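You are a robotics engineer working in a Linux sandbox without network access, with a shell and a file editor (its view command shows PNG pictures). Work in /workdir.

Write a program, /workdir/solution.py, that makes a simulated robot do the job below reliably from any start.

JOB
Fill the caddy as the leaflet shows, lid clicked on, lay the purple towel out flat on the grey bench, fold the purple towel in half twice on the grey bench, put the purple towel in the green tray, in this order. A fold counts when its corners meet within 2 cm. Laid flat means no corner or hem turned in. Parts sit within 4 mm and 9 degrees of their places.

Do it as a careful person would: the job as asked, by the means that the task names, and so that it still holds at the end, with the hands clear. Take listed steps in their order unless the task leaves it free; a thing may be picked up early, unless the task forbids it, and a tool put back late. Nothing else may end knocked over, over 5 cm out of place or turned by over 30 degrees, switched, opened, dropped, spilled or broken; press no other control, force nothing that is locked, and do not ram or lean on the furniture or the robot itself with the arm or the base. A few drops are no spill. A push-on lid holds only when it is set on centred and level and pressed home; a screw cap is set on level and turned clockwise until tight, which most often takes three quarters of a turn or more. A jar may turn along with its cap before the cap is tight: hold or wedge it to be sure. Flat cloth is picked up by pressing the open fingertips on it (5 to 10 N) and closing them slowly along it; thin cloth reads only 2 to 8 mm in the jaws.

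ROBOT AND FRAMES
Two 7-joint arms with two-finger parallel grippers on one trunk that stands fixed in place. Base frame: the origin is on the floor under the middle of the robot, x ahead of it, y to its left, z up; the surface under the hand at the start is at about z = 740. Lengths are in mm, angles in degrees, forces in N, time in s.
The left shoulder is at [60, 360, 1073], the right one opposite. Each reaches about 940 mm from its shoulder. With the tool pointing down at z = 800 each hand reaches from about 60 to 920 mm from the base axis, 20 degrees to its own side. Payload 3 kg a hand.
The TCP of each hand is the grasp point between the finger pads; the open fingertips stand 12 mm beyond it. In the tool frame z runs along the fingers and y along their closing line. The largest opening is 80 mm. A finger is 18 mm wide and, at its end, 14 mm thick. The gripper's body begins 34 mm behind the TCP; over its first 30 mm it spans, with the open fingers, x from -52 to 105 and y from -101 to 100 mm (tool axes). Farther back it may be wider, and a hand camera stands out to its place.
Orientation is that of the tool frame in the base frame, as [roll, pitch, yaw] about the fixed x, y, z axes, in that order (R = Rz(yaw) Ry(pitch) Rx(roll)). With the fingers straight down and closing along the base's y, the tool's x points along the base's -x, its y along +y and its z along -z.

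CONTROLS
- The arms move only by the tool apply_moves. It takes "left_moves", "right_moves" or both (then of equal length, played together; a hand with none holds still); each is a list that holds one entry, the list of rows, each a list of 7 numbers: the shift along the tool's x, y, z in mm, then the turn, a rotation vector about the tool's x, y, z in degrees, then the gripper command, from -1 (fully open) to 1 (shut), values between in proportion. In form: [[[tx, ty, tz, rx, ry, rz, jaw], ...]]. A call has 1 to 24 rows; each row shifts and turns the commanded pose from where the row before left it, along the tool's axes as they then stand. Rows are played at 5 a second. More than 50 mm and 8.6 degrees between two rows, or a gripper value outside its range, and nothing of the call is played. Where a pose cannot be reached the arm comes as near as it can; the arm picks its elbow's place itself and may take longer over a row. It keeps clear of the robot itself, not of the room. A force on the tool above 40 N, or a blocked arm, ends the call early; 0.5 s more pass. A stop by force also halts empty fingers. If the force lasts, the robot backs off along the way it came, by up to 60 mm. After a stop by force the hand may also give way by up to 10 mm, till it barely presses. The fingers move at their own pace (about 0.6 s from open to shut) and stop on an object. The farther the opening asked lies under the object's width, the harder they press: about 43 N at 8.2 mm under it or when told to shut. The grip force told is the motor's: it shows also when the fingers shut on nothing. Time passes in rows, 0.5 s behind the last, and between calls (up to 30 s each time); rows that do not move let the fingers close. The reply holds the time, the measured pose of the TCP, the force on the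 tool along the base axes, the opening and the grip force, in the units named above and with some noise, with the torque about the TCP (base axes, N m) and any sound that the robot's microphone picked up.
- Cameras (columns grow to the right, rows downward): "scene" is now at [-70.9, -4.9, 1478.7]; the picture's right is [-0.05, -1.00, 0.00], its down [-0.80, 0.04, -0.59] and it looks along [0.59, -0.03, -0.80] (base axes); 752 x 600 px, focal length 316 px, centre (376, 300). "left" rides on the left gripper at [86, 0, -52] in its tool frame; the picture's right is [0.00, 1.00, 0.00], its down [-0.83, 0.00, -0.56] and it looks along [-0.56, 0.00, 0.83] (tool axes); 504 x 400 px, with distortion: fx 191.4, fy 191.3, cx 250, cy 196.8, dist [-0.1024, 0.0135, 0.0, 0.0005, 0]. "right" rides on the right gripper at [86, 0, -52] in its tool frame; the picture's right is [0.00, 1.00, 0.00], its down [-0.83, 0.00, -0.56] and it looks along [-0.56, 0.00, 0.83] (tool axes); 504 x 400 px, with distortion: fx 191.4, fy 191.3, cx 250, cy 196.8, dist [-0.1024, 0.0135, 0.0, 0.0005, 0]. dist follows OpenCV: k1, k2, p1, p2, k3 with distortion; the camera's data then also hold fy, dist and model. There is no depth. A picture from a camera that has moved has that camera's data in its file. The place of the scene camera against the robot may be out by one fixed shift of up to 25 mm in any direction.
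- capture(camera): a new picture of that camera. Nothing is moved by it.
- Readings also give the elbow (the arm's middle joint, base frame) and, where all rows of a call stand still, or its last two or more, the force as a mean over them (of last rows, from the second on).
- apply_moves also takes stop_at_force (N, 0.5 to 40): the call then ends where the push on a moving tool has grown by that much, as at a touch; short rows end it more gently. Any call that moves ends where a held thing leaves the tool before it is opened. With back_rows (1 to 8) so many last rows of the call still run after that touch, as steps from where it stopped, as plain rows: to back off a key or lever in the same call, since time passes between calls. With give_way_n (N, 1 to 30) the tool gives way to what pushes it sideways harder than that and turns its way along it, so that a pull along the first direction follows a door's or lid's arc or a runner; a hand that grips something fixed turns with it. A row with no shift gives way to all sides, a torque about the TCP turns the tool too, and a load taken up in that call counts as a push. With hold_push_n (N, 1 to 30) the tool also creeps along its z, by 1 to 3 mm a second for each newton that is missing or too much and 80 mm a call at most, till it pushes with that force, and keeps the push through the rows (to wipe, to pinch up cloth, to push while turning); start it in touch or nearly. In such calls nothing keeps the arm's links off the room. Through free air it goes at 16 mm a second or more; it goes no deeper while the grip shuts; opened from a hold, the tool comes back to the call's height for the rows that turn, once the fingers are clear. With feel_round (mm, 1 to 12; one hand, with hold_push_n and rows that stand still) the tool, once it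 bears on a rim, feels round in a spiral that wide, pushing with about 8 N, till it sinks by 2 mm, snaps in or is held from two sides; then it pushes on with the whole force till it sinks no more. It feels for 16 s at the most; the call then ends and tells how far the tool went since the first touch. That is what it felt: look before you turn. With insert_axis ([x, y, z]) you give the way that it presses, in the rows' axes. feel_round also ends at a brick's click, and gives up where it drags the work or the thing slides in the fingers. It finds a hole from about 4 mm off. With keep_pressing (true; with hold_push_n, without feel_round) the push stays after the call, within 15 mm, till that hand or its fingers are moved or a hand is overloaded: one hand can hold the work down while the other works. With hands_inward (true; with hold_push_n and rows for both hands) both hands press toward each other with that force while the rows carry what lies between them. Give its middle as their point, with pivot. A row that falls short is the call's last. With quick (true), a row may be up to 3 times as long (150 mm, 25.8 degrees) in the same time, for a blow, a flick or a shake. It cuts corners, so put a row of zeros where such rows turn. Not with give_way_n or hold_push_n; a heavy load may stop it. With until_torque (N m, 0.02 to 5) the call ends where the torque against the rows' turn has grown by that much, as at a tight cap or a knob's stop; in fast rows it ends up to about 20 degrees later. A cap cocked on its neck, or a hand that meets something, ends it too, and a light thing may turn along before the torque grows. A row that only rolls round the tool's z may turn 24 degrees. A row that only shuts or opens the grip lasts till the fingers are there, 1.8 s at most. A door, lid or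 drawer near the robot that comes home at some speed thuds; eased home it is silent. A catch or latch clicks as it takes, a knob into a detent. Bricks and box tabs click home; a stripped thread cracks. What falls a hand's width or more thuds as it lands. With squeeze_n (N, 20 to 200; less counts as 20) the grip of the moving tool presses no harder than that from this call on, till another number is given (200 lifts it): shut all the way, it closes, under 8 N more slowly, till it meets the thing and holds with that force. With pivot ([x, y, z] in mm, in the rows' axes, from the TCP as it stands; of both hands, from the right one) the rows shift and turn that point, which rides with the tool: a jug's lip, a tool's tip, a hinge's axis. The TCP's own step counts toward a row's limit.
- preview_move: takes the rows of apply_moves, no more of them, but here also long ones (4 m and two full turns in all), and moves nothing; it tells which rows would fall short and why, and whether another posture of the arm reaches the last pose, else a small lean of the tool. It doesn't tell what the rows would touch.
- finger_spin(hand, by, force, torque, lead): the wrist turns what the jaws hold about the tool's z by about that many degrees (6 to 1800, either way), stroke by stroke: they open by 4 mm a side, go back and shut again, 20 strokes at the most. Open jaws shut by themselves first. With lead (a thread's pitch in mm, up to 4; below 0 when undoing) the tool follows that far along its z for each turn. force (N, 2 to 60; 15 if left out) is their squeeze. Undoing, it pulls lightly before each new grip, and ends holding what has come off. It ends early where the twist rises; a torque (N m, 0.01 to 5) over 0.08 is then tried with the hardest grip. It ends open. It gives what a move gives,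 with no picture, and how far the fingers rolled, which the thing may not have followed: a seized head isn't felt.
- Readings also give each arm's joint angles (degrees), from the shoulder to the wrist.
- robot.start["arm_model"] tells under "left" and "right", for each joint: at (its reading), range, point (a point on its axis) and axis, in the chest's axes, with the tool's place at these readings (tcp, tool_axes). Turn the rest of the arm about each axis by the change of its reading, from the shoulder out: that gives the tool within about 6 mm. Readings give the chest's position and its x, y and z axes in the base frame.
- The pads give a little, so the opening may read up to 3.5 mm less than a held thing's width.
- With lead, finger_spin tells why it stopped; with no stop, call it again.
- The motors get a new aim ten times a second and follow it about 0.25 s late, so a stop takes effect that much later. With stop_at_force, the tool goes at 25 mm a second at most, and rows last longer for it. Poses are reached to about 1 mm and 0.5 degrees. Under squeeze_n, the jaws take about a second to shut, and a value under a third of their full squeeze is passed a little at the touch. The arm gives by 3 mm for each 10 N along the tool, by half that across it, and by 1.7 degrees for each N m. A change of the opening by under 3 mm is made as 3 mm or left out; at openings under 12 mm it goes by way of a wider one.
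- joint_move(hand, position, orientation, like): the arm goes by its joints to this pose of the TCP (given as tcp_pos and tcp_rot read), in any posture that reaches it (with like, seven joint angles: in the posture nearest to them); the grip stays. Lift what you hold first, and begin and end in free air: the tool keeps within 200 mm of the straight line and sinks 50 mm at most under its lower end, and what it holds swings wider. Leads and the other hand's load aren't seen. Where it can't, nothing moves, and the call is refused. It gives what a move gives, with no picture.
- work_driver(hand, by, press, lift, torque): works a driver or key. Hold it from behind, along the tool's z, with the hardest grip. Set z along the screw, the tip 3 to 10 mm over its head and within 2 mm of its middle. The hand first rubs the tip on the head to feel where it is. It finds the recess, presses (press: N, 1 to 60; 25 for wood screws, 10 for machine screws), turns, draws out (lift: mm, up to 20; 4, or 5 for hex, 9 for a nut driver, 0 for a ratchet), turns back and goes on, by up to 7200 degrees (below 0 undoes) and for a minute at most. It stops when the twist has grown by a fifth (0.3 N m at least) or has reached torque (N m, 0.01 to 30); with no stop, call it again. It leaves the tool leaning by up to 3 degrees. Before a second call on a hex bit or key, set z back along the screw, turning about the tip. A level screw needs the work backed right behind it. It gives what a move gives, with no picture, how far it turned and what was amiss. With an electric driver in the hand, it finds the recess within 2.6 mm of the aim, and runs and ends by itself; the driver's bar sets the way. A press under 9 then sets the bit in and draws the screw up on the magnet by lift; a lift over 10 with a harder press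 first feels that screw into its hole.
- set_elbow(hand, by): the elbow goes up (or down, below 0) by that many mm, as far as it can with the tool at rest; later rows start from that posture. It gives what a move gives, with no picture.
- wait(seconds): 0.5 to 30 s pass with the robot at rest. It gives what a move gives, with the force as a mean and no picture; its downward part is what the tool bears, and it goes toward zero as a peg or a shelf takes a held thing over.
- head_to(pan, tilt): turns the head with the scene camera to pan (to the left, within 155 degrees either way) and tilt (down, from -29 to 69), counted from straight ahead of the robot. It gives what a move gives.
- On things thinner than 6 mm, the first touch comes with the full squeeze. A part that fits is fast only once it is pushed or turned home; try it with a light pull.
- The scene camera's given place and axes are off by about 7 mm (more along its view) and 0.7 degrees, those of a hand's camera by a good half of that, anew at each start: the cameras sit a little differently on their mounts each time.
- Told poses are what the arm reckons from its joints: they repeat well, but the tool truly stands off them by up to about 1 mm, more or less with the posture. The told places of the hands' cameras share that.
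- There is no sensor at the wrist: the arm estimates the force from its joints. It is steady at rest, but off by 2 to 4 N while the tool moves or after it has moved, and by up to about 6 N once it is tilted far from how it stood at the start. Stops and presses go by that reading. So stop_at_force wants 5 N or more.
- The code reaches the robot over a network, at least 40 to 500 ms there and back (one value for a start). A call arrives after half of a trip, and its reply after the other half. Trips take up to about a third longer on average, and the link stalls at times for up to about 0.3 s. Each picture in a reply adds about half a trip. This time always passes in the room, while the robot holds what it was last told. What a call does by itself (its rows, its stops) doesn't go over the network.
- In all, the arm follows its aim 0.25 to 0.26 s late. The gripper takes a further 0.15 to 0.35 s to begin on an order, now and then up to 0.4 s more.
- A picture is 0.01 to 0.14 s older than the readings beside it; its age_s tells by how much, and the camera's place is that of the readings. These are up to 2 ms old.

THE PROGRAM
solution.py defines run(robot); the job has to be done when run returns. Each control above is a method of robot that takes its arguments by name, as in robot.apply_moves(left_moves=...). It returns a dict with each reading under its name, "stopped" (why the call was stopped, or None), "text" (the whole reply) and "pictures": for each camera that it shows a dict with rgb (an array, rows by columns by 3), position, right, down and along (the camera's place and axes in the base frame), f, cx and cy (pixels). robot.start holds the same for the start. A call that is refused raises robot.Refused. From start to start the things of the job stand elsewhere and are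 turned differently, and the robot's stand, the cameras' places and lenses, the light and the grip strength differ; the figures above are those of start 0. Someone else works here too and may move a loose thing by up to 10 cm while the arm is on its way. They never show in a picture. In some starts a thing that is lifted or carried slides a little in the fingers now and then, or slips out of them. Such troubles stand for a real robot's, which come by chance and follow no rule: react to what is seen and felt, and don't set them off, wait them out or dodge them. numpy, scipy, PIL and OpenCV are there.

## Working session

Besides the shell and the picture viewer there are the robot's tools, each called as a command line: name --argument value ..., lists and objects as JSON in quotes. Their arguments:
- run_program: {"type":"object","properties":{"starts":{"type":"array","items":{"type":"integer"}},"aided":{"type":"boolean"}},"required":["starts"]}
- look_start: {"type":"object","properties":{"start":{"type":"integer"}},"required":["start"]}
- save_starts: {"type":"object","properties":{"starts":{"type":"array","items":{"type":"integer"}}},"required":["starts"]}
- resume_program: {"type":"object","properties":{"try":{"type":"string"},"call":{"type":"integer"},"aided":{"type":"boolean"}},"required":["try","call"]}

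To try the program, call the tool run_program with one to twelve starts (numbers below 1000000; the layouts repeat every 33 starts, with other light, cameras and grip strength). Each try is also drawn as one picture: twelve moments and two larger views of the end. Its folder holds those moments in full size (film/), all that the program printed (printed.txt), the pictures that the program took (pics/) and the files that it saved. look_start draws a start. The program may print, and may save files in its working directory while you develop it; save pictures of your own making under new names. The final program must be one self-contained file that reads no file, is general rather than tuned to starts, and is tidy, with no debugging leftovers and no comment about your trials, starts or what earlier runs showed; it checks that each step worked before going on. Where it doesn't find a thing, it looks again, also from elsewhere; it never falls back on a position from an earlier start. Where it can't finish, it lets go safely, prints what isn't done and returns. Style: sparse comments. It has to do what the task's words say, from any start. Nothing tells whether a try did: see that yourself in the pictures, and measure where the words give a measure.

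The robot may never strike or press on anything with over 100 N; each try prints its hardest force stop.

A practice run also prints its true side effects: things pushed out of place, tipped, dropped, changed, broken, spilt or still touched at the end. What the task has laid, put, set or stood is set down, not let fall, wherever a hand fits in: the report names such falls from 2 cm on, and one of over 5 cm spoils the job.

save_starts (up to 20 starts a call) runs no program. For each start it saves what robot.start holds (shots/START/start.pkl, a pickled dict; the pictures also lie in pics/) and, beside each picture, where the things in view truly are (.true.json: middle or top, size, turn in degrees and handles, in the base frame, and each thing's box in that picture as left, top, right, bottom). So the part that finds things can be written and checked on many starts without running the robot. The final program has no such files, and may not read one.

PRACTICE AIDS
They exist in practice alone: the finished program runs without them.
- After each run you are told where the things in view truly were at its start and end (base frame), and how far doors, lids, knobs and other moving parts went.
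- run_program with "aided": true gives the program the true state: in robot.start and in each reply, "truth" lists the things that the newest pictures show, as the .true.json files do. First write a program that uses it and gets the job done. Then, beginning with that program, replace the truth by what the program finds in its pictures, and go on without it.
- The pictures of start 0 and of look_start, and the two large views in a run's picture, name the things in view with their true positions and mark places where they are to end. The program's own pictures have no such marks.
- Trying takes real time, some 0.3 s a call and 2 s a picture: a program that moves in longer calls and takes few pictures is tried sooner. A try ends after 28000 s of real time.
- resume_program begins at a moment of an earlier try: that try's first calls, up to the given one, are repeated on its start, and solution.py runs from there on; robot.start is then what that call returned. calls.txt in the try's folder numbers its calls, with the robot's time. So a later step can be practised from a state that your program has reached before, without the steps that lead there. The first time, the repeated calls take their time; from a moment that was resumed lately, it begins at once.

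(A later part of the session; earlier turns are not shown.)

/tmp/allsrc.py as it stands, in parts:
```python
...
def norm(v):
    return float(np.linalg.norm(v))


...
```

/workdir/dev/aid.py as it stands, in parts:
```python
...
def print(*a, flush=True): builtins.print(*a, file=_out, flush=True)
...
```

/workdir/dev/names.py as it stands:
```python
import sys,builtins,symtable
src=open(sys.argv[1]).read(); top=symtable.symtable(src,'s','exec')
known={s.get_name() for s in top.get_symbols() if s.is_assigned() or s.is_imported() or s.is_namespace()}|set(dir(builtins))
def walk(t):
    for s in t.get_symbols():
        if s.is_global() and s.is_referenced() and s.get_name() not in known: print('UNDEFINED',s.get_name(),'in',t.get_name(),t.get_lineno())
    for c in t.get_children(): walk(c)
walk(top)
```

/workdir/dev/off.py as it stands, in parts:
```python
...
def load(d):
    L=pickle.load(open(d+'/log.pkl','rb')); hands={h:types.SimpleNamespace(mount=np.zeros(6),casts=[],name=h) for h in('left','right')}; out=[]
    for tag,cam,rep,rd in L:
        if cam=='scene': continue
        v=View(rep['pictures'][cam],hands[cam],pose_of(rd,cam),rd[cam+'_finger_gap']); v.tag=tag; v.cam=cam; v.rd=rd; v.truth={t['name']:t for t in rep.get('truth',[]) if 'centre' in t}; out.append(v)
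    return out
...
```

```bash
cd /workdir; cat src/70_towel.py
```

```text
# ---------------------------------------------------------------- the towel

LENGTH, WIDTH = 335.0, 278.0
PURPLE, GREEN = (268, 22, 0.17), (140, 32, 0.11)
FROM_HEM, FROM_SIDE = 19.5, 22.0
ONE_LAYER, TWO_LAYERS = (2.0, 5.5), (5.5, 12.5)
# The inner layer of the second fold has the shorter way; pinching askew in the first fold shifts it to make up for that.
SKEW = 15.0


class Patch:
    """The outline of something flat, anticlockwise and in steps of 2 mm, with the smallest box round it."""

    def __init__(self, view, blob, z):
        self.view, self.z = view, z
        edge = view.on_level(outline(blob), z)
        edge = ndimage.gaussian_filter1d(edge, 1.0, axis=0, mode="wrap")
        edge = edge if cv2.contourArea(edge.astype(np.float32), True) > 0 else edge[::-1]
        edge = np.vstack([edge, edge[:1]])
        run = vec(0, np.cumsum(np.linalg.norm(np.diff(edge, axis=0), axis=1)))
        self.edge = np.stack([np.interp(np.arange(0, run[-1], 2), run, axis) for axis in edge.T], 1)
        self.frame(wrap(cv2.minAreaRect(self.edge.astype(np.float32))[2], 90))

    def frame(self, yaw):
        self.yaw, self.axes = yaw, yawed(yaw)[:2, :2]
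        local = self.edge @ self.axes
        self.low, self.high = np.percentile(local, 2, axis=0), np.percentile(local, 98, axis=0)
        self.size, self.centre = self.high - self.low, self.axes @ (self.low + self.high) / 2
        return self

    def side(self, outward, offset=0.0):
        """Where the outline is met on going outward from the middle, or from a point that is offset from it."""
        start = self.centre + offset
        along = (self.edge - start) @ outward
        near = (np.abs((self.edge - start) @ across(outward)) < 30) & (along > 0)
        return start + outward * (np.median(along[near]) if near.any() else along.max())

    def squared(self):
        """Turns the box to lie along the near and the far side."""
        local = (self.edge - self.centre) @ self.axes
        inner = local[np.abs(local[:, 1]) < 0.42 * self.size[1]]
        slopes = [np.polyfit(side[:, 1], side[:, 0], 1)[0] for side in (inner[inner[:, 0] > 0], inner[inner[:, 0] < 0])]
        return self.frame(self.yaw - np.degrees(np.mean(slopes)))

    def bluntness(self):
        """How far the outline stays away from the corners of its box."""
        local = self.edge @ self.axes
        return max(np.linalg.norm(local - corner, axis=1).min() for corner in itertools.product(*zip(self.low, self.high)))

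    def corners(self):
        """For each square corner: how far along the outline it lies, its point, and the heading that halves it."""
        ahead, behind = (np.roll(self.edge, k, 0) - self.edge for k in (-16, 16))
        angles = np.degrees(np.arctan2(behind[:, 1], behind[:, 0]) - np.arctan2(ahead[:, 1], ahead[:, 0])) % 360
        found = []
        for i in np.flatnonzero((angles == ndimage.minimum_filter1d(angles, 31, mode="wrap")) & (np.abs(angles - 90) < 35)):
            arms = [self.edge.take(i + sense * np.arange(4, 22), 0, mode="wrap") for sense in (1, -1)]
            ways = [unit(arm[-6:].mean(0) - arm[:6].mean(0)) for arm in arms]
            if abs(ways[0] @ ways[1]) < 0.6:
                normals = np.array([across(way) for way in ways])
                point = np.linalg.solve(normals, [arm.mean(0) @ normal for arm, normal in zip(arms, normals)])
                if norm(point - self.edge[i]) < 10:
                    found.append((2.0 * i, point, heading(ways[0] + ways[1])))
        return found

    def near_corners(self):
        """The left and the right corner of a short hem that lies open towards the robot, or None."""
        pairs = []
        for (start, left, left_inward), (end, right, right_inward) in itertools.permutations(self.corners(), 2):
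            excess, askew = (end - start) % (2 * len(self.edge)) - WIDTH, wrap(heading(left - right) - 90)
            if abs(excess) < 30 and norm(left - right) > 180 and abs(askew) < 60:
                pairs.append((abs(excess) + abs(askew) / 3, (left, left_inward), (right, right_inward)))
        return min(pairs, key=lambda pair: pair[0])[1:] if pairs else None


def leaning(pose, way, lean):
    """The pose with the hand's body tipped towards a way, so that the fingers point back."""
    return Pose(pose.p, turn(vec(lean * across(way), 0)) @ pose.R)


class Folding:
    """Spreads the towel beside the board, folds it twice and draws it into the tray."""

    def __init__(self, rig, room):
        self.rig, self.room, self.hands = rig, room, (rig.left, rig.right)
        board = room.floors["board"].hull
        self.near, self.board_edge = board[:, 0].min() + 5, board[:, 1].max()
        self.middle = self.board_edge + 18 + WIDTH / 2
        self.towel = self.tray = None
        self.steady = False

    def choose_lane(self):
        """Between the board and the tray, and not too near the right shoulder."""
        spare = self.see_tray().edge[:, 1].min() - self.board_edge - WIDTH
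        wish = max(30, self.rig.right.chain.shoulder[1] + 150 - self.board_edge)
        self.middle = self.board_edge + max(8, min(wish, spare - 36)) + WIDTH / 2

    # -------- looking

    def observe(self, hand, colour, centre, height, level):
        """The outline of the largest thing of a colour, looking again until the whole of it shows."""
        self.room.park(self.hands[hand is self.rig.left])
        for step in ((0, 0), (0, 0), (0, 120), (100, -60), (0, 0)):
            eye = vec(centre + step, BENCH + height)
            poses = [eye_at(eye - [back, 0, 0], down(yaw, tilt)) for back, tilt in ((0, 20), (150, 0)) for yaw in (0, -25 * hand.chain.side)]
            try:
                view = self.room.look_from(hand, poses)
            except Trouble:
                continue
            for blob in blobs(view.coloured(*colour), 1500)[:1]:
                patch = Patch(view, blob, BENCH + level)
                around = patch.centre + 1.06 * (patch.edge - patch.centre)
                if view.shows(np.c_[around, np.full(len(around), BENCH + level)]).all():
                    return patch
                centre = patch.centre
            height = min(height + 60, 440)
        return None

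    def see_towel(self, centre, height=340, level=5, hand=None):
        before, self.towel = self.towel, self.observe(hand or self.rig.right, PURPLE, centre, height, level)
        if self.towel is None:
            raise Trouble("the towel is not to be seen")
        self.steady = before is not None and norm(before.centre - self.towel.centre) + norm(before.size - self.towel.size) < 5
        return self.towel

    def see_tray(self):
        centre = self.tray.centre if self.tray else vec(self.near + 165, self.middle + 330)
        for height in (330, 420):
            tray = self.observe(self.rig.left, GREEN, centre, height, 17)
            if tray and np.abs(np.sort(tray.size) - [210, 250]).max() < 18:
                self.tray = tray
                return tray
        raise Trouble("the tray is not to be seen")

    def unmoved(self, hand):
        """Whether the towel's edge still runs past this hand where it was seen."""
        view, edge = hand.look(), self.towel.edge
        normals = np.array([unit(across(step)) for step in np.roll(edge, -4, 0) - np.roll(edge, 4, 0)])
        close = np.linalg.norm(edge - view.tool.p[:2], axis=1) < 85
        for inset in (10, -14):
            points = np.c_[edge + inset * normals, np.full(len(edge), BENCH + 6)][close]
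            points = points[view.shows(points)]
            if len(points) > 10 and abs(view.sample(view.coloured(*PURPLE), view.pixels(points)[None]).mean() - (inset > 0)) > 0.4:
                return False
        return True

    # -------- holding

    @staticmethod
    def above(hand, pose, height):
        return hand.chain.roomy(pose).shifted(height * UP)

    def pinch(self, strokes, opening, least, push=7.5):
        """Presses the open fingers on the cloth, closes them slowly while each hand goes through its stroke, and lifts a little."""
        for hand in self.hands:
            if hand not in strokes:
                self.room.park(hand)
        for hand, (first, last) in reversed(strokes.items()):
            hand.jaws(opening)
            self.room.travel(hand, self.above(hand, first, 80), [first.shifted(20 * UP), first, last])
        if not (self.steady or all(self.unmoved(hand) for hand in strokes)):
            raise Slip
        self.rig.move({hand: [first.shifted(20 * UP), first] for hand, (first, _) in strokes.items()}, mm=25)
        done = 0.0
        for _ in range(3):
            shares, ways = vec([done] * 4, np.linspace(done, 1, max(2, int(opening * (1 - done) / 3.3)))[1:], 1, 1), {}
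            for hand, (first, last) in strokes.items():
                poses = [first.nudged(share * first.offset_to(last)) for share in shares]
                sunk = (hand.aim.p - poses[0].p) * UP
                ways[hand] = [(pose.shifted(sunk + 0.1 * (i % 2) * first.R[:, 0]), opening * (1 - shares[i])) for i, pose in enumerate(poses)]
            if not self.rig.move(ways, hold_push_n=push)["stopped"]:
                break
            done = np.clip(1 - max(hand.gap for hand in strokes) / opening, 0, 1)
        self.carry({hand: [hand.aim.at_height(BENCH + 48)] for hand in strokes}, 15, least)

    @staticmethod
    def scoop(edge, inward, depth, opening, leans, level, gap):
        """A stroke in which one finger pins the cloth that far in, while the other sweeps its edge up against it."""
        upright = Pose(vec(edge + depth * inward, BENCH + level), down(wrap(heading(across(inward)), 180)))
        side = np.sign(upright.R[:2, 1] @ inward)
        return [leaning(upright, inward, -lean) * Pose([0, -side * width / 2, -TIP]) for lean, width in zip(leans, (opening, gap))]

    def carry(self, ways, mm, least=1.3):
        if self.rig.move(ways, mm=mm)["stopped"] or any(hand.gap < least for hand in ways):
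            raise Slip

    def let_go(self, hands, opening):
        self.rig.move({hand: [(hand.aim, opening)] * 3 + [self.above(hand, hand.aim, 70)] for hand in hands}, mm=25)

    def abreast(self, stations):
        """Ways for both hands along the towel's sides; a station is an x, a height and a lean towards the far side."""
        # The left hand also tips outward, to keep the wrists apart.
        turns = down(-90, -7), down(np.copysign(90, self.rig.right.yaw))
        return {hand: [leaning(Pose([x, self.middle + hand.chain.side * (WIDTH / 2 - FROM_SIDE + 2), BENCH + z], R), toward(0), lean)
                       for x, z, lean in stations] for hand, R in zip(self.hands, turns)}

    def trail(self, hand):
        """Lays the towel down by the one corner that is held, so that its hems come into view."""
        side = hand.chain.side
        way = [(330, -30, 1160), (300, -15, 1110), (35, 115, BENCH + 22)]
        hand.move(*[Pose([self.near + x, self.middle + side * y, z], down(-60 * side)) for x, y, z in way], mm=25)
        self.let_go([hand], 45)

    def recover(self):
        """Sets down whatever the fingers still hold."""
        holding = [hand for hand in self.hands if hand.opening == 0 and hand.gap > 1.3]
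        for hand in self.hands:
            if hand not in holding:
                hand.move((self.above(hand, hand.aim, 40), 45))
                self.room.park(hand)
        if len(holding) == 1 and holding[0].aim.p[2] > BENCH + 130:
            self.trail(holding[0])
        elif holding:
            self.rig.move({hand: [hand.aim.at_height(BENCH + 30)] for hand in holding}, mm=20)
            self.let_go(holding, 45)

    def attempt(self, step, *things):
        try:
            step(*things)
            return True
        except Slip:
            self.recover()
            return False

    # -------- the steps

    def spread(self, towel, reverse=False):
        """Hangs the towel by its near corners and drapes it on the bench from the far side, or so that its other hem comes near."""
        strokes = {}
        for hand, (point, inward) in zip(self.hands, towel.near_corners()):
            ahead = inward + 45 * hand.chain.side
            along = ahead - 90 * hand.chain.side
            strokes[hand] = [Pose(vec(point + FROM_HEM * toward(ahead) + FROM_SIDE * toward(along), BENCH + 19), down(along))] * 2
        self.pinch(strokes, 40, ONE_LAYER[0])
        x = self.near + 50
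        if reverse:
            self.carry(self.abreast([(x + 40, 200, 0), (x - 5, 355, 0)]), 32)
            self.carry(self.abreast([(x + 10, 310, 0), (x + 65, 287, 0), (x + 230, 135, -10), (x + 230, 48, -15)]), 20)
            return self.let_go(self.hands, 45)
        self.carry(self.abreast([(x + 130, 355, 0), (x + 322, 355, 0)]), 32)
        self.carry(self.abreast([(x + 305, 310, 0), (x + 250, 287, 0), (x, 45, 20)]), 20)
        self.rig.move({hand: [(hand.aim, 60)] * 3 for hand in self.hands})
        self.rig.move(self.abreast([(x - 7, 32, 15), (x - 52, 25, 15)]), mm=15)
        self.rig.move({hand: [self.above(hand, hand.aim, 70)] for hand in self.hands}, mm=25)

    def shake_out(self, towel):
        """Where no hem lies open: draws the towel out by one corner, or by its nearest point."""
        tip = towel.edge[towel.edge[:, 0].argmin()]
        _, point, inward = min(towel.corners(), key=lambda corner: corner[1][0], default=(0, tip, heading(towel.centre - tip)))
        hand = self.hands[int(point[1] < towel.centre[1])]
        stroke = [Pose(vec(point + 30 * toward(inward), BENCH + 19), down(wrap(inward + 90, 180)))] * 2
        self.pinch({hand: stroke}, 40, ONE_LAYER[0])
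        self.trail(hand)

    def fold_across(self, towel):
        """Lifts the towel by the middle of its sides, lays the two hanging halves down on each other, draws them taut and smooths the fold."""
        ahead, strokes = towel.axes[:, 0], {}
        for hand in self.hands:
            outward = hand.chain.side * towel.axes[:, 1]
            hems = [towel.side(sense * ahead, 95 * outward) for sense in (1, -1)]
            point = towel.side(outward) - FROM_SIDE * outward + ((np.mean(hems, axis=0) - towel.centre) @ ahead) * ahead
            strokes[hand] = [Pose(vec(point, BENCH + 19), down(towel.yaw - 90 - SKEW))] * 2
        self.pinch(strokes, 45, 2.5)
        x = self.near + 25
        self.carry(self.abreast([(self.near + LENGTH / 2, 190, 0), (x, 190, 15)]), 20)
        way = [(15, 168, 15), (60, 140, 15), (150, 50, 22), (170, 25, 22), (198, 24, 22)]
        self.carry(self.abreast([(x + on, z, lean) for on, z, lean in way]), 15)
        self.rig.move({hand: [(hand.aim, opening) for opening in (13, 21, 30, 30, 30)] for hand in self.hands})
        self.rig.move(self.abreast([(x + 226, 28, 22), (x + 231, 75, 22), (x + 216, 150, 10)]), mm=12)

    def turn_over(self, hand, start, way, R, stations):
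        """Carries the held cloth over in an arc and slips off it; a station is a distance, a height and a lean."""
        self.carry({hand: [leaning(Pose(vec(start + on * way, BENCH + z), R), way, lean) for on, z, lean in stations]}, 20)
        hand.move(*[(hand.aim, 35)] * 3, hand.aim.shifted(vec(25 * way, 20)), hand.aim.shifted(vec(25 * way, 80)), mm=15)

    def fold_along(self, towel):
        """Carries both layers at the left end of the strip over to the right end."""
        hand, way = self.rig.right, -towel.squared().axes[:, 1]
        end = towel.side(-way) - 11 * towel.axes[:, 0]
        self.pinch({hand: self.scoop(end, way, 46, 54, (6, 12), 12, 5)}, 54, TWO_LAYERS[0])
        self.turn_over(hand, end, way, down(towel.yaw), [(70, 90, 0), (135, 110, 5), (203, 90, 10), (230, 56, 12)])

    def open_fold(self, towel, which):
        """Turns back the upper half of the first or the second fold, where that has not come out well."""
        hand, way, half = self.rig.right, towel.axes[:, which], (LENGTH, WIDTH)[which] / 2
        fold, R = towel.side(way), down(towel.yaw - 90 * (1 - which))
        pose = Pose(vec(fold - min(half - 45, towel.size[which] / 2 + 10) * way, BENCH + 21 + 10 * which), R)
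        (least, most), pushes = (TWO_LAYERS, (6, 8, 10)) if which else (ONE_LAYER, (4.5, 3.5, 5.5))
        for push in pushes:
            self.pinch({hand: [pose] * 2}, 42, ONE_LAYER[0], push)
            if least < hand.gap < most:
                end = (30, half - 40)[which]
                return self.turn_over(hand, fold, way, R, [(-half / 2, 90, 0), (0, half - 25, 0), (0.65 * end, 85, 5), (end, 45, 10)])
            hand.move(pose, *[(pose, 42)] * 3, mm=15)
            self.steady = True
        raise Slip

    def draw_in(self, towel, tray, height):
        """Takes the pack by its second fold and draws it over the tray's rim. The lower it goes, the less its layers shift."""
        hand, way, inward = self.rig.left, towel.axes[:, 1], tray.axes[:, 1]
        self.pinch({hand: self.scoop(towel.side(way), -way, 38, 52, (10, 25), 22, 10)}, 52, 6.5, 10)
        rim = tray.size[1] / 2
        stations = [(-rim, height)] * bool((tray.centre - hand.aim.p[:2]) @ inward > rim) + [(0, height), (48, 42)]
        poses = [Pose(vec(tray.centre + on * inward, BENCH + z), down(tray.yaw)) for on, z in stations]
        self.carry({hand: [hand.aim.at_height(BENCH + height), *poses]}, 18)
        self.let_go([hand], 40)

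    # -------- judging

    @staticmethod
    def lies_flat(towel):
        return np.abs(towel.size - [LENGTH + 2, WIDTH + 1]).max() < 10 and towel.bluntness() < 18 and area(towel.edge) > 0.95 * LENGTH * WIDTH

    @staticmethod
    def halved(towel):
        return np.all(np.abs(towel.size - [LENGTH / 2 + 2, WIDTH + 7]) < [10, 12]) and towel.bluntness() < 24

    @staticmethod
    def quartered(towel):
        return np.all(np.abs(towel.size - [LENGTH / 2 + 6, WIDTH / 2 + 13]) < [15, 14]) and towel.bluntness() < 32

    def lay_and_fold(self):
        """Takes the next step for the shape that the towel has, until it lies folded twice."""
        views = [(LENGTH / 2, 0, 340, 5), (150, 0, 260, 8), (150, -65, 260, 12)]
        folds = drapes = 0
        for _ in range(18):
            x, y, height, level = views[folds]
            towel = self.see_towel(vec(self.near + x, self.middle + y), height, level)
            if folds == 2 and self.quartered(towel):
                return towel
            if folds and self.halved(towel):
                self.attempt(self.fold_along, towel)
                folds = 2
            elif self.lies_flat(towel):
                self.attempt(self.fold_across, towel)
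                folds, drapes = 1, 0
            elif folds and towel.size[folds - 1] < 0.65 * (LENGTH, WIDTH)[folds - 1]:
                folds -= self.attempt(self.open_fold, towel, folds - 1)
            elif towel.near_corners() is None:
                self.attempt(self.shake_out, towel)
                folds = drapes = 0
            else:
                # A hem that is turned under stays so while it is the one that is held.
                reverse = drapes > (towel.size[0] > LENGTH - 14)
                draped = self.attempt(self.spread, towel, reverse)
                folds, drapes = 0, 0 if reverse else drapes + draped
        raise Trouble("the towel could not be laid flat and folded")

    def run(self):
        self.choose_lane()
        towel, tray = self.lay_and_fold(), self.see_tray()
        for height in (60, 100, 100, 120):
            self.attempt(self.draw_in, towel, tray, height)
            towel, tray = self.see_towel(tray.centre, 300, 14, self.rig.left), self.see_tray()
            if np.all(np.abs((towel.edge - tray.centre) @ tray.axes) < tray.size / 2):
                return
        raise Trouble("the towel does not lie in the tray")
```

```bash
cd /workdir; cp -r src bak/src_1320; cat src/*.py > solution.py; python3 dev/names.py solution.py && python3 -m pyflakes solution.py 2>&1 | head; wc solution.py; grep -n "print\|open(" solution.py
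```

```text
python3.13: No module named pyflakes
 1784 10782 90954 solution.py
25:    print(*words, flush=True)
```

run_program --starts '[500,501,502,503,504,505,506,507]'

```text
start 500: the program ran to its end; ended at 488 s after 328 calls; force stops 0; side effects: none; picture: runs/093_start500/film.png
truly, at the start (base frame, mm): hand cream jar middle [453.0, -173.0, 765.0], turned -90.0 degrees; nail oil bottle middle [475.0, -234.0, 781.0], turned 158.0 degrees; sanding block middle [436.0, -507.0, 752.0], turned 179.0 degrees; nail file middle [316.0, -275.0, 805.0], turned -90.0 degrees; cuticle stick middle [316.0, -312.0, 805.0], turned -90.0 degrees; dotting pen middle [318.0, -352.0, 806.0], turned -90.0 degrees; dusting brush middle [442.0, -357.0, 787.0], turned 81.0 degrees; cream jar lid middle [383.0, -178.0, 754.0], turned -103.0 degrees; purple towel middle [444.0, 48.0, 754.0], its own corners [[460.0, 60.0, 743.0], [557.0, -28.0, 746.0], [390.0, -109.0, 743.0], [326.0, 146.0, 743.0]], 48% lying open; grey bench top [648.0, 52.0, 740.0], turned -90.0 degrees; green tray top [420.0, 343.0, 744.0], turned -85.0 degrees; wooden caddy middle [558.0, -253.0, 762.0], turned -90.0 degrees; caddy work board middle [453.0, -253.0, 755.0], turned -90.0 degrees; caddy leaflet middle [792.0, 103.0, 873.0], turned -97.0 degrees; green tray middle [420.0, 343.0, 749.0], turned -85.0 degrees; laundry bin middle [855.0, -351.0, 770.0], turned -101.0 degrees
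truly, at the end (base frame, mm): hand cream jar middle [538.0, -180.0, 781.0], turned -59.0 degrees; nail oil bottle middle [539.0, -241.0, 797.0], turned -91.0 degrees; sanding block middle [539.0, -312.0, 776.0], turned -90.0 degrees; nail file middle [589.0, -175.0, 807.0], turned -90.0 degrees; cuticle stick middle [587.0, -220.0, 807.0], turned -179.0 degrees; dotting pen middle [586.0, -269.0, 808.0], turned 164.0 degrees; dusting brush middle [586.0, -325.0, 803.0], turned 94.0 degrees; cream jar lid middle [538.0, -180.0, 799.0], turned -100.0 degrees; purple towel middle [418.0, 344.0, 756.0], its own corners [[339.0, 285.0, 769.0], [345.0, 283.0, 747.0], [340.0, 274.0, 752.0], [337.0, 271.0, 762.0]], 27% lying open; grey bench top [648.0, 52.0, 740.0], turned -90.0 degrees; green tray top [420.0, 343.0, 744.0], turned -85.0 degrees; caddy work board middle [453.0, -253.0, 755.0], turned -90.0 degrees; green tray middle [420.0, 343.0, 749.0], turned -85.0 degrees; wooden caddy middle [558.0, -253.0, 762.0], turned -90.0 degrees; pink t-shirt middle [762.0, 485.0, 775.0], its own corners (two of the hem, then the upper outer ends) [[786.0, 425.0, 741.0], [739.0, 476.0, 741.0], [772.0, 593.0, 741.0], [801.0, 510.0, 741.0]], the middle of its top edge [784.0, 501.0, 817.0], 17% lying open
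Done.

start 501: the program ran to its end; ended at 474 s after 332 calls; force stops 0; side effects: none; picture: runs/093_start501/film.png
truly, at the start (base frame, mm): hand cream jar middle [453.0, -173.0, 765.0], turned -90.0 degrees; nail oil bottle middle [364.0, -278.0, 781.0], turned -79.0 degrees; sanding block middle [319.0, -104.0, 756.0], turned -133.0 degrees; nail file middle [316.0, -275.0, 805.0], turned -90.0 degrees; cuticle stick middle [317.0, -312.0, 805.0], turned -90.0 degrees; dotting pen middle [318.0, -352.0, 806.0], turned -90.0 degrees; dusting brush middle [356.0, -327.0, 787.0], turned -89.0 degrees; cream jar lid middle [388.0, -213.0, 754.0], turned -90.0 degrees; purple towel middle [444.0, 48.0, 754.0], its own corners [[460.0, 60.0, 743.0], [557.0, -28.0, 746.0], [390.0, -109.0, 743.0], [325.0, 146.0, 743.0]], 48% lying open; grey bench top [648.0, 52.0, 740.0], turned -90.0 degrees; green tray top [423.0, 317.0, 744.0], turned -112.0 degrees; wooden caddy middle [558.0, -253.0, 762.0], turned -90.0 degrees; caddy work board middle [453.0, -253.0, 755.0], turned -90.0 degrees; caddy leaflet middle [787.0, 71.0, 873.0], turned -100.0 degrees; laundry bin middle [818.0, -314.0, 770.0], turned -73.0 degrees; green tray middle [423.0, 317.0, 749.0], turned -112.0 degrees
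truly, at the end (base frame, mm): hand cream jar middle [539.0, -181.0, 781.0], turned -86.0 degrees; nail oil bottle middle [539.0, -240.0, 797.0], turned -91.0 degrees; sanding block middle [538.0, -312.0, 776.0], turned -91.0 degrees; nail file middle [587.0, -175.0, 807.0], turned -91.0 degrees; cuticle stick middle [587.0, -221.0, 807.0], turned -167.0 degrees; dotting pen middle [586.0, -269.0, 808.0], turned -91.0 degrees; dusting brush middle [584.0, -325.0, 803.0], turned -120.0 degrees; cream jar lid middle [539.0, -181.0, 799.0], turned -136.0 degrees; purple towel middle [436.0, 318.0, 756.0], its own corners [[346.0, 280.0, 768.0], [349.0, 284.0, 747.0], [338.0, 273.0, 750.0], [339.0, 271.0, 763.0]], 27% lying open; grey bench top [648.0, 52.0, 740.0], turned -90.0 degrees; green tray top [423.0, 317.0, 744.0], turned -112.0 degrees; caddy work board middle [453.0, -253.0, 755.0], turned -90.0 degrees; green tray middle [423.0, 317.0, 749.0], turned -112.0 degrees; wooden caddy middle [558.0, -253.0, 762.0], turned -91.0 degrees; pink t-shirt middle [762.0, 486.0, 775.0], its own corners (two of the hem, then the upper outer ends) [[786.0, 426.0, 741.0], [739.0, 476.0, 741.0], [772.0, 593.0, 741.0], [800.0, 510.0, 741.0]], the middle of its top edge [783.0, 502.0, 817.0], 17% lying open
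Done.

start 502: the program ran to its end; ended at 507 s after 351 calls; force stops 0; side effects: none; picture: runs/093_start502/film.png
truly, at the start (base frame, mm): hand cream jar middle [453.0, -173.0, 765.0], turned -90.0 degrees; nail oil bottle middle [349.0, -311.0, 781.0], turned 174.0 degrees; sanding block middle [289.0, -141.0, 760.0], turned 14.0 degrees; nail file middle [316.0, -275.0, 805.0], turned -90.0 degrees; cuticle stick middle [317.0, -312.0, 805.0], turned -90.0 degrees; dotting pen middle [318.0, -352.0, 806.0], turned -90.0 degrees; dusting brush middle [433.0, -323.0, 787.0], turned -90.0 degrees; cream jar lid middle [388.0, -213.0, 754.0], turned -90.0 degrees; purple towel middle [444.0, 48.0, 754.0], its own corners [[460.0, 60.0, 743.0], [557.0, -28.0, 746.0], [390.0, -109.0, 743.0], [325.0, 146.0, 743.0]], 48% lying open; grey bench top [648.0, 52.0, 740.0], turned -90.0 degrees; green tray top [437.0, 381.0, 744.0], turned -121.0 degrees; caddy leaflet middle [748.0, 114.0, 873.0], turned -93.0 degrees; wooden caddy middle [558.0, -253.0, 762.0], turned -90.0 degrees; caddy work board middle [453.0, -253.0, 755.0], turned -90.0 degrees; green tray middle [437.0, 381.0, 749.0], turned -121.0 degrees; laundry bin middle [779.0, -391.0, 770.0], turned -92.0 degrees
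truly, at the end (base frame, mm): hand cream jar middle [538.0, -181.0, 781.0], turned -83.0 degrees; nail oil bottle middle [539.0, -241.0, 797.0], turned -91.0 degrees; sanding block middle [539.0, -313.0, 776.0], turned 90.0 degrees; nail file middle [589.0, -175.0, 807.0], turned -90.0 degrees; cuticle stick middle [587.0, -220.0, 807.0], turned -179.0 degrees; dotting pen middle [587.0, -268.0, 808.0], turned 164.0 degrees; dusting brush middle [586.0, -325.0, 803.0], turned -46.0 degrees; cream jar lid middle [538.0, -181.0, 799.0], turned 3.0 degrees; purple towel middle [435.0, 382.0, 756.0], its own corners [[341.0, 377.0, 767.0], [341.0, 376.0, 747.0], [326.0, 373.0, 751.0], [327.0, 369.0, 763.0]], 27% lying open; grey bench top [648.0, 52.0, 740.0], turned -90.0 degrees; green tray top [437.0, 381.0, 744.0], turned -121.0 degrees; green tray middle [437.0, 381.0, 749.0], turned -121.0 degrees; caddy work board middle [453.0, -253.0, 755.0], turned -90.0 degrees; wooden caddy middle [558.0, -253.0, 762.0], turned -90.0 degrees; pink t-shirt middle [762.0, 486.0, 775.0], its own corners (two of the hem, then the upper outer ends) [[786.0, 426.0, 741.0], [739.0, 476.0, 741.0], [772.0, 593.0, 741.0], [800.0, 510.0, 741.0]], the middle of its top edge [783.0, 502.0, 817.0], 17% lying open
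Done.

start 503: the program ran to its end; ended at 511 s after 383 calls; force stops 0; side effects: none; picture: runs/093_start503/film.png
truly, at the start (base frame, mm): hand cream jar middle [449.0, -183.0, 765.0], turned -24.0 degrees; nail oil bottle middle [359.0, -281.0, 781.0], turned 81.0 degrees; sanding block middle [311.0, -124.0, 758.0], turned -39.0 degrees; nail file middle [316.0, -275.0, 805.0], turned -90.0 degrees; cuticle stick middle [317.0, -312.0, 805.0], turned -90.0 degrees; dotting pen middle [318.0, -352.0, 806.0], turned -90.0 degrees; dusting brush middle [472.0, -327.0, 787.0], turned -81.0 degrees; cream jar lid middle [388.0, -213.0, 754.0], turned -90.0 degrees; purple towel middle [444.0, 48.0, 754.0], its own corners [[460.0, 60.0, 743.0], [557.0, -28.0, 746.0], [390.0, -109.0, 743.0], [325.0, 146.0, 743.0]], 48% lying open; grey bench top [648.0, 52.0, 740.0], turned -90.0 degrees; green tray top [471.0, 369.0, 744.0], turned -93.0 degrees; wooden caddy middle [558.0, -253.0, 762.0], turned -90.0 degrees; caddy leaflet middle [786.0, -32.0, 873.0], turned -100.0 degrees; caddy work board middle [453.0, -253.0, 755.0], turned -90.0 degrees; laundry bin middle [802.0, -413.0, 770.0], turned -94.0 degrees; green tray middle [471.0, 369.0, 749.0], turned -93.0 degrees
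truly, at the end (base frame, mm): hand cream jar middle [538.0, -180.0, 781.0], turned -24.0 degrees; nail oil bottle middle [538.0, -240.0, 797.0], turned -91.0 degrees; sanding block middle [537.0, -312.0, 776.0], turned 91.0 degrees; nail file middle [588.0, -176.0, 807.0], turned -90.0 degrees; cuticle stick middle [585.0, -221.0, 807.0], turned -180.0 degrees; dotting pen middle [584.0, -269.0, 808.0], turned 164.0 degrees; dusting brush middle [585.0, -325.0, 803.0], turned -51.0 degrees; cream jar lid middle [538.0, -180.0, 799.0], turned -152.0 degrees; purple towel middle [465.0, 373.0, 756.0], its own corners [[380.0, 322.0, 768.0], [388.0, 319.0, 747.0], [380.0, 310.0, 752.0], [378.0, 307.0, 762.0]], 26% lying open; grey bench top [648.0, 52.0, 740.0], turned -90.0 degrees; green tray top [471.0, 369.0, 744.0], turned -93.0 degrees; green tray middle [471.0, 369.0, 749.0], turned -93.0 degrees; caddy work board middle [453.0, -253.0, 755.0], turned -90.0 degrees; wooden caddy middle [557.0, -253.0, 762.0], turned -90.0 degrees; pink t-shirt middle [762.0, 486.0, 775.0], its own corners (two of the hem, then the upper outer ends) [[786.0, 426.0, 741.0], [739.0, 476.0, 741.0], [772.0, 593.0, 741.0], [800.0, 510.0, 741.0]], the middle of its top edge [783.0, 502.0, 817.0], 17% lying open
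Done.

start 504: the program ran to its end; ended at 532 s after 298 calls; force stops 0; side effects: none; picture: runs/093_start504/film.png
truly, at the start (base frame, mm): hand cream jar middle [453.0, -273.0, 765.0], turned -90.0 degrees; nail oil bottle middle [365.0, -389.0, 781.0], turned 89.0 degrees; sanding block middle [296.0, -218.0, 758.0], turned -74.0 degrees; nail file middle [316.0, -375.0, 805.0], turned -90.0 degrees; cuticle stick middle [316.0, -412.0, 805.0], turned -90.0 degrees; dotting pen middle [318.0, -452.0, 806.0], turned -90.0 degrees; dusting brush middle [414.0, -426.0, 787.0], turned -76.0 degrees; cream jar lid middle [388.0, -313.0, 754.0], turned -90.0 degrees; purple towel middle [444.0, -52.0, 754.0], its own corners [[460.0, -40.0, 743.0], [557.0, -128.0, 746.0], [390.0, -209.0, 743.0], [326.0, 46.0, 743.0]], 48% lying open; grey bench top [648.0, -48.0, 740.0], turned -90.0 degrees; green tray top [400.0, 242.0, 744.0], turned -95.0 degrees; wooden caddy middle [558.0, -353.0, 762.0], turned -90.0 degrees; caddy work board middle [453.0, -353.0, 755.0], turned -90.0 degrees; green tray middle [400.0, 242.0, 749.0], turned -95.0 degrees; laundry bin middle [776.0, -425.0, 770.0], turned -89.0 degrees
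truly, at the end (base frame, mm): hand cream jar middle [538.0, -282.0, 781.0], turned -85.0 degrees; nail oil bottle middle [538.0, -341.0, 797.0], turned -91.0 degrees; sanding block middle [537.0, -413.0, 776.0], turned -90.0 degrees; nail file middle [586.0, -276.0, 807.0], turned -90.0 degrees; cuticle stick middle [587.0, -321.0, 807.0], turned -151.0 degrees; dotting pen middle [585.0, -369.0, 808.0], turned 150.0 degrees; dusting brush middle [586.0, -426.0, 803.0], turned -30.0 degrees; cream jar lid middle [538.0, -282.0, 799.0], turned -8.0 degrees; purple towel middle [394.0, 243.0, 756.0], its own corners [[308.0, 198.0, 769.0], [312.0, 191.0, 747.0], [308.0, 182.0, 752.0], [306.0, 180.0, 763.0]], 27% lying open; grey bench top [648.0, -48.0, 740.0], turned -90.0 degrees; green tray top [400.0, 242.0, 744.0], turned -95.0 degrees; caddy work board middle [453.0, -353.0, 755.0], turned -90.0 degrees; wooden caddy middle [558.0, -354.0, 762.0], turned -90.0 degrees; green tray middle [400.0, 242.0, 749.0], turned -95.0 degrees; pink t-shirt middle [762.0, 385.0, 775.0], its own corners (two of the hem, then the upper outer ends) [[786.0, 325.0, 741.0], [739.0, 376.0, 741.0], [772.0, 493.0, 741.0], [801.0, 410.0, 741.0]], the middle of its top edge [784.0, 401.0, 817.0], 17% lying open
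Done.

start 505: the program ran to its end; ended at 421 s after 297 calls; force stops 0; side effects: none; picture: runs/093_start505/film.png
truly, at the start (base frame, mm): hand cream jar middle [453.0, -173.0, 765.0], turned -90.0 degrees; nail oil bottle middle [477.0, -251.0, 781.0], turned 44.0 degrees; sanding block middle [292.0, -179.0, 760.0], turned 28.0 degrees; nail file middle [316.0, -275.0, 805.0], turned -90.0 degrees; cuticle stick middle [317.0, -312.0, 805.0], turned -90.0 degrees; dotting pen middle [318.0, -352.0, 806.0], turned -90.0 degrees; dusting brush middle [403.0, -303.0, 787.0], turned -35.0 degrees; cream jar lid middle [388.0, -213.0, 754.0], turned -90.0 degrees; purple towel middle [444.0, 48.0, 754.0], its own corners [[460.0, 60.0, 743.0], [557.0, -28.0, 746.0], [390.0, -109.0, 743.0], [325.0, 146.0, 743.0]], 48% lying open; grey bench top [648.0, 52.0, 740.0], turned -90.0 degrees; green tray top [469.0, 380.0, 744.0], turned -99.0 degrees; wooden caddy middle [558.0, -253.0, 762.0], turned -90.0 degrees; caddy work board middle [453.0, -253.0, 755.0], turned -90.0 degrees; caddy leaflet middle [796.0, -27.0, 873.0], turned -106.0 degrees; laundry bin middle [857.0, -408.0, 770.0], turned -93.0 degrees
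truly, at the end (base frame, mm): hand cream jar middle [538.0, -181.0, 781.0], turned -60.0 degrees; nail oil bottle middle [537.0, -241.0, 797.0], turned -90.0 degrees; sanding block middle [538.0, -313.0, 776.0], turned -90.0 degrees; nail file middle [588.0, -175.0, 807.0], turned -90.0 degrees; cuticle stick middle [585.0, -220.0, 807.0], turned -179.0 degrees; dotting pen middle [585.0, -268.0, 808.0], turned 164.0 degrees; dusting brush middle [585.0, -325.0, 803.0], turned -6.0 degrees; cream jar lid middle [538.0, -181.0, 799.0], turned -180.0 degrees; purple towel middle [465.0, 384.0, 756.0], its own corners [[377.0, 342.0, 769.0], [381.0, 340.0, 747.0], [372.0, 332.0, 752.0], [371.0, 328.0, 762.0]], 27% lying open; grey bench top [648.0, 52.0, 740.0], turned -90.0 degrees; green tray top [469.0, 380.0, 744.0], turned -99.0 degrees; green tray middle [469.0, 380.0, 749.0], turned -99.0 degrees; caddy work board middle [453.0, -253.0, 755.0], turned -90.0 degrees; wooden caddy middle [558.0, -253.0, 762.0], turned -90.0 degrees; pink t-shirt middle [762.0, 486.0, 775.0], its own corners (two of the hem, then the upper outer ends) [[786.0, 426.0, 741.0], [739.0, 476.0, 741.0], [772.0, 593.0, 741.0], [800.0, 510.0, 741.0]], the middle of its top edge [783.0, 502.0, 817.0], 17% lying open
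Done.

start 506: the program ran to its end; ended at 398 s after 285 calls; force stops 0; side effects: none; picture: runs/093_start506/film.png
truly, at the start (base frame, mm): hand cream jar middle [503.0, -223.0, 765.0], turned -90.0 degrees; nail oil bottle middle [425.0, -316.0, 781.0], turned -20.0 degrees; sanding block middle [344.0, -189.0, 760.0], turned -34.0 degrees; nail file middle [366.0, -325.0, 805.0], turned -90.0 degrees; cuticle stick middle [366.0, -362.0, 805.0], turned -90.0 degrees; dotting pen middle [368.0, -402.0, 806.0], turned -90.0 degrees; dusting brush middle [505.0, -390.0, 787.0], turned 16.0 degrees; cream jar lid middle [438.0, -263.0, 754.0], turned -90.0 degrees; purple towel middle [494.0, -2.0, 754.0], its own corners [[510.0, 10.0, 743.0], [607.0, -78.0, 746.0], [440.0, -159.0, 743.0], [376.0, 96.0, 743.0]], 48% lying open; grey bench top [698.0, 2.0, 740.0], turned -90.0 degrees; green tray top [521.0, 267.0, 744.0], turned -101.0 degrees; caddy leaflet middle [840.0, -57.0, 873.0], turned -100.0 degrees; green tray middle [521.0, 267.0, 749.0], turned -101.0 degrees; caddy work board middle [503.0, -303.0, 755.0], turned -90.0 degrees; wooden caddy middle [608.0, -303.0, 762.0], turned -90.0 degrees; pink t-shirt middle [812.0, 435.0, 775.0], its own corners (two of the hem, then the upper outer ends) [[836.0, 375.0, 741.0], [789.0, 426.0, 741.0], [822.0, 543.0, 741.0], [851.0, 460.0, 741.0]], the middle of its top edge [834.0, 451.0, 817.0], 17% lying open
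truly, at the end (base frame, mm): hand cream jar middle [589.0, -231.0, 781.0], turned -90.0 degrees; nail oil bottle middle [588.0, -290.0, 797.0], turned -90.0 degrees; sanding block middle [588.0, -362.0, 776.0], turned 91.0 degrees; nail file middle [638.0, -224.0, 807.0], turned -90.0 degrees; cuticle stick middle [636.0, -270.0, 807.0], turned -14.0 degrees; dotting pen middle [636.0, -318.0, 808.0], turned -31.0 degrees; dusting brush middle [636.0, -374.0, 803.0], turned 47.0 degrees; cream jar lid middle [589.0, -231.0, 799.0], turned -118.0 degrees; purple towel middle [520.0, 271.0, 756.0], its own corners [[434.0, 234.0, 768.0], [432.0, 231.0, 747.0], [425.0, 224.0, 752.0], [425.0, 217.0, 762.0]], 28% lying open; grey bench top [698.0, 2.0, 740.0], turned -90.0 degrees; green tray top [521.0, 267.0, 744.0], turned -101.0 degrees; caddy work board middle [503.0, -303.0, 755.0], turned -90.0 degrees; wooden caddy middle [608.0, -303.0, 762.0], turned -90.0 degrees; green tray middle [521.0, 267.0, 749.0], turned -101.0 degrees
Done.

start 507: the program ran to its end; ended at 427 s after 297 calls; force stops 0; side effects: none; picture: runs/093_start507/film.png
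truly, at the start (base frame, mm): hand cream jar middle [470.0, -162.0, 765.0], turned -5.0 degrees; nail oil bottle middle [476.0, -228.0, 781.0], turned -25.0 degrees; sanding block middle [317.0, -71.0, 752.0], turned -92.0 degrees; nail file middle [316.0, -275.0, 805.0], turned -90.0 degrees; cuticle stick middle [317.0, -312.0, 805.0], turned -90.0 degrees; dotting pen middle [318.0, -352.0, 806.0], turned -90.0 degrees; dusting brush middle [476.0, -309.0, 787.0], turned 9.0 degrees; cream jar lid middle [398.0, -178.0, 754.0], turned -32.0 degrees; purple towel middle [444.0, 48.0, 754.0], its own corners [[460.0, 60.0, 743.0], [557.0, -28.0, 746.0], [390.0, -109.0, 743.0], [325.0, 146.0, 743.0]], 48% lying open; grey bench top [648.0, 52.0, 740.0], turned -90.0 degrees; green tray top [477.0, 391.0, 744.0], turned -110.0 degrees; wooden caddy middle [558.0, -253.0, 762.0], turned -90.0 degrees; caddy work board middle [453.0, -253.0, 755.0], turned -90.0 degrees; caddy leaflet middle [809.0, -23.0, 873.0], turned -74.0 degrees; laundry bin middle [803.0, -383.0, 770.0], turned -87.0 degrees; green tray middle [477.0, 391.0, 749.0], turned -110.0 degrees
truly, at the end (base frame, mm): hand cream jar middle [539.0, -180.0, 781.0], turned 41.0 degrees; nail oil bottle middle [538.0, -240.0, 797.0], turned -91.0 degrees; sanding block middle [537.0, -313.0, 776.0], turned -90.0 degrees; nail file middle [586.0, -175.0, 807.0], turned -90.0 degrees; cuticle stick middle [587.0, -220.0, 807.0], turned -178.0 degrees; dotting pen middle [586.0, -269.0, 808.0], turned -165.0 degrees; dusting brush middle [586.0, -324.0, 803.0], turned 38.0 degrees; cream jar lid middle [539.0, -180.0, 799.0], turned -31.0 degrees; purple towel middle [472.0, 397.0, 756.0], its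 own corners [[375.0, 372.0, 767.0], [385.0, 364.0, 747.0], [373.0, 360.0, 753.0], [373.0, 356.0, 761.0]], 27% lying open; grey bench top [648.0, 52.0, 740.0], turned -90.0 degrees; green tray top [477.0, 391.0, 744.0], turned -110.0 degrees; green tray middle [477.0, 391.0, 749.0], turned -110.0 degrees; caddy work board middle [453.0, -253.0, 755.0], turned -90.0 degrees; wooden caddy middle [558.0, -253.0, 762.0], turned -90.0 degrees; pink t-shirt middle [762.0, 486.0, 775.0], its own corners (two of the hem, then the upper outer ends) [[786.0, 426.0, 741.0], [739.0, 476.0, 741.0], [772.0, 593.0, 741.0], [800.0, 510.0, 741.0]], the middle of its top edge [783.0, 502.0, 817.0], 17% lying open
Done.
```

```bash
cd /workdir; cat > dev/fin.py <<'E'
"""fin.py: judge pasted end lines"""
import numpy as np, itertools, sys, json
for line in sys.stdin:
    if not line.strip(): continue
    s, c = line.split(None, 1); c = np.array(json.loads(c), float)
    d = {(i, j): np.linalg.norm(c[i, :2] - c[j, :2]) for i, j in itertools.combinations(range(4), 2)}
    print(s, 'max %.1f' % max(d.values()), ' '.join('%d%d:%.0f' % (*k, v) for k, v in d.items()), 'dz %.0f' % np.ptp(c[:, 2]))
E
python3 dev/fin.py <<'E'
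500 [[339.0, 285.0, 769.0], [345.0, 283.0, 747.0], [340.0, 274.0, 752.0], [337.0, 271.0, 762.0]]
501 [[346.0, 280.0, 768.0], [349.0, 284.0, 747.0], [338.0, 273.0, 750.0], [339.0, 271.0, 763.0]]
502 [[341.0, 377.0, 767.0], [341.0, 376.0, 747.0], [326.0, 373.0, 751.0], [327.0, 369.0, 763.0]]
503 [[380.0, 322.0, 768.0], [388.0, 319.0, 747.0], [380.0, 310.0, 752.0], [378.0, 307.0, 762.0]]
504 [[308.0, 198.0, 769.0], [312.0, 191.0, 747.0], [308.0, 182.0, 752.0], [306.0, 180.0, 763.0]]
505 [[377.0, 342.0, 769.0], [381.0, 340.0, 747.0], [372.0, 332.0, 752.0], [371.0, 328.0, 762.0]]
506 [[434.0, 234.0, 768.0], [432.0, 231.0, 747.0], [425.0, 224.0, 752.0], [425.0, 217.0, 762.0]]
507 [[375.0, 372.0, 767.0], [385.0, 364.0, 747.0], [373.0, 360.0, 753.0], [373.0, 356.0, 761.0]]
E
ls runs/093_start500 runs/093_start500/film; for s in 500 501 502 503 504 505 506 507; do cat runs/093_start$s/printed.txt | tail -2; grep -c -i snap runs/093_start$s/calls.txt; done; head -c 600 runs/093_start500/calls.txt
```

```text
500 max 14.4 01:6 02:11 03:14 12:10 13:14 23:4 dz 22
501 max 16.4 01:5 02:11 03:11 12:16 13:16 23:2 dz 21
502 max 16.1 01:1 02:16 03:16 12:15 13:16 23:4 dz 20
503 max 15.6 01:9 02:12 03:15 12:12 13:16 23:4 dz 21
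504 max 18.1 01:8 02:16 03:18 12:10 13:13 23:3 dz 22
505 max 15.6 01:4 02:11 03:15 12:12 13:16 23:4 dz 22
506 max 19.2 01:4 02:13 03:19 12:10 13:16 23:7 dz 21
507 max 16.1 01:13 02:12 03:16 12:13 13:14 23:4 dz 20
runs/093_start500:
calls.txt
film
film.png
pics
printed.txt
solution.py

runs/093_start500/film:
00_0s.png
01_26s.png
02_50s.png
03_77s.png
04_99s.png
05_123s.png
06_157s.png
07_198s.png
08_248s.png
09_325s.png
10_407s.png
11_488s.png
Done.
0
Done.
0
Done.
0
Done.
0
Done.
0
Done.
0
Done.
0
Done.
0
1 2.6 s apply_moves
2 4.6 s apply_moves
3 6.4 s apply_moves
4 6.5 s capture
5 8.4 s apply_moves
6 8.5 s capture
7 12.8 s apply_moves
8 12.9 s capture
9 15.5 s apply_moves
10 15.6 s capture
11 18.5 s apply_moves
12 18.6 s capture
13 21.7 s apply_moves
14 21.8 s capture
15 25.9 s apply_moves
16 26.1 s capture
17 28.1 s apply_moves
18 28.2 s capture
19 30.0 s apply_moves
20 32.4 s apply_moves
21 32.5 s capture
22 33.9 s apply_moves
23 35.8 s apply_moves
24 36.6 s apply_moves
25 38.5 s apply_moves
26 39.6 s apply_moves
27 41.4 s apply_moves
28 41.6 s capture
29 42.7 s apply_moves
30 43.5 s apply_m
```

View /workdir/runs/093_start500/film.png

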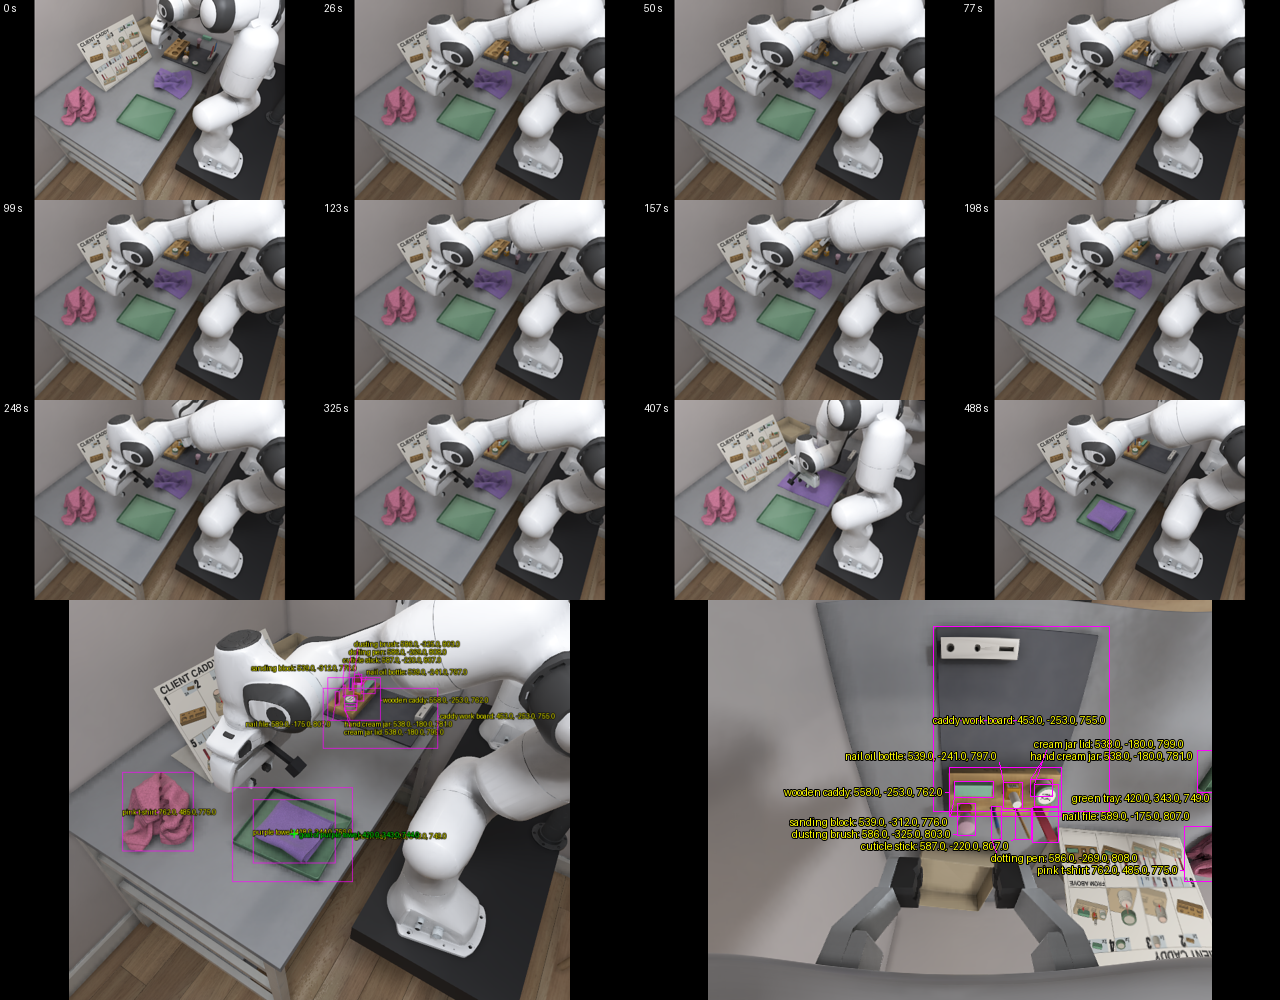

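```bash
cd /workdir; ls pics | head -40; ls -t *.md notes* 2>/dev/null; python3 - <<'E'
import json,glob,cv2
best=[]
for f in glob.glob('runs/00*_start*/pics/*.png')+glob.glob('runs/01*_start*/pics/*.png'):
    pass
print(len(glob.glob('runs/00*')))
print([f for f in glob.glob('pics/*') if 'leaf' in f])
E
```

```text
a.png
b.png
l1.png
m0.png
m1.png
m2.png
m3.png
m4.png
m5.png
7
[]
```

```bash
cd /workdir; python3 - <<'E'
import json,glob,cv2,numpy as np
# find the picture of run 093 in which the leaflet is best seen
L={500:(792,103),501:(787,71),503:(786,-32),505:(796,-27),507:(809,-23),502:(748,114)}
c=[]
for s,(x,y) in L.items():
    for f in glob.glob('runs/093_start%d/pics/*.json'%s):
        d=json.load(open(f))
        if 'position' not in d: continue
        v=np.array([x,y,873])-d['position']; r=np.linalg.norm(v); a=v@np.array(d['along'])/r
        if a>.75: c.append((r/a,f))
c.sort(); print(c[:5])
ims=[cv2.resize(cv2.imread(f[:-4]+'png'),None,fx=1.6,fy=1.6,interpolation=cv2.INTER_CUBIC) for _,f in c[:2]]
cv2.imwrite('pics/a.png',np.hstack(ims) if len(ims)>1 and ims[0].shape==ims[1].shape else ims[0])
E
```

```text
[(np.float64(323.7531586992271), 'runs/093_start502/pics/000_left.json'), (np.float64(408.54925492282246), 'runs/093_start501/pics/000_left.json'), (np.float64(423.39281805691616), 'runs/093_start503/pics/263_right.json'), (np.float64(426.98198810247), 'runs/093_start503/pics/000_left.json'), (np.float64(431.5112592009241), 'runs/093_start505/pics/162_right.json')]
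```

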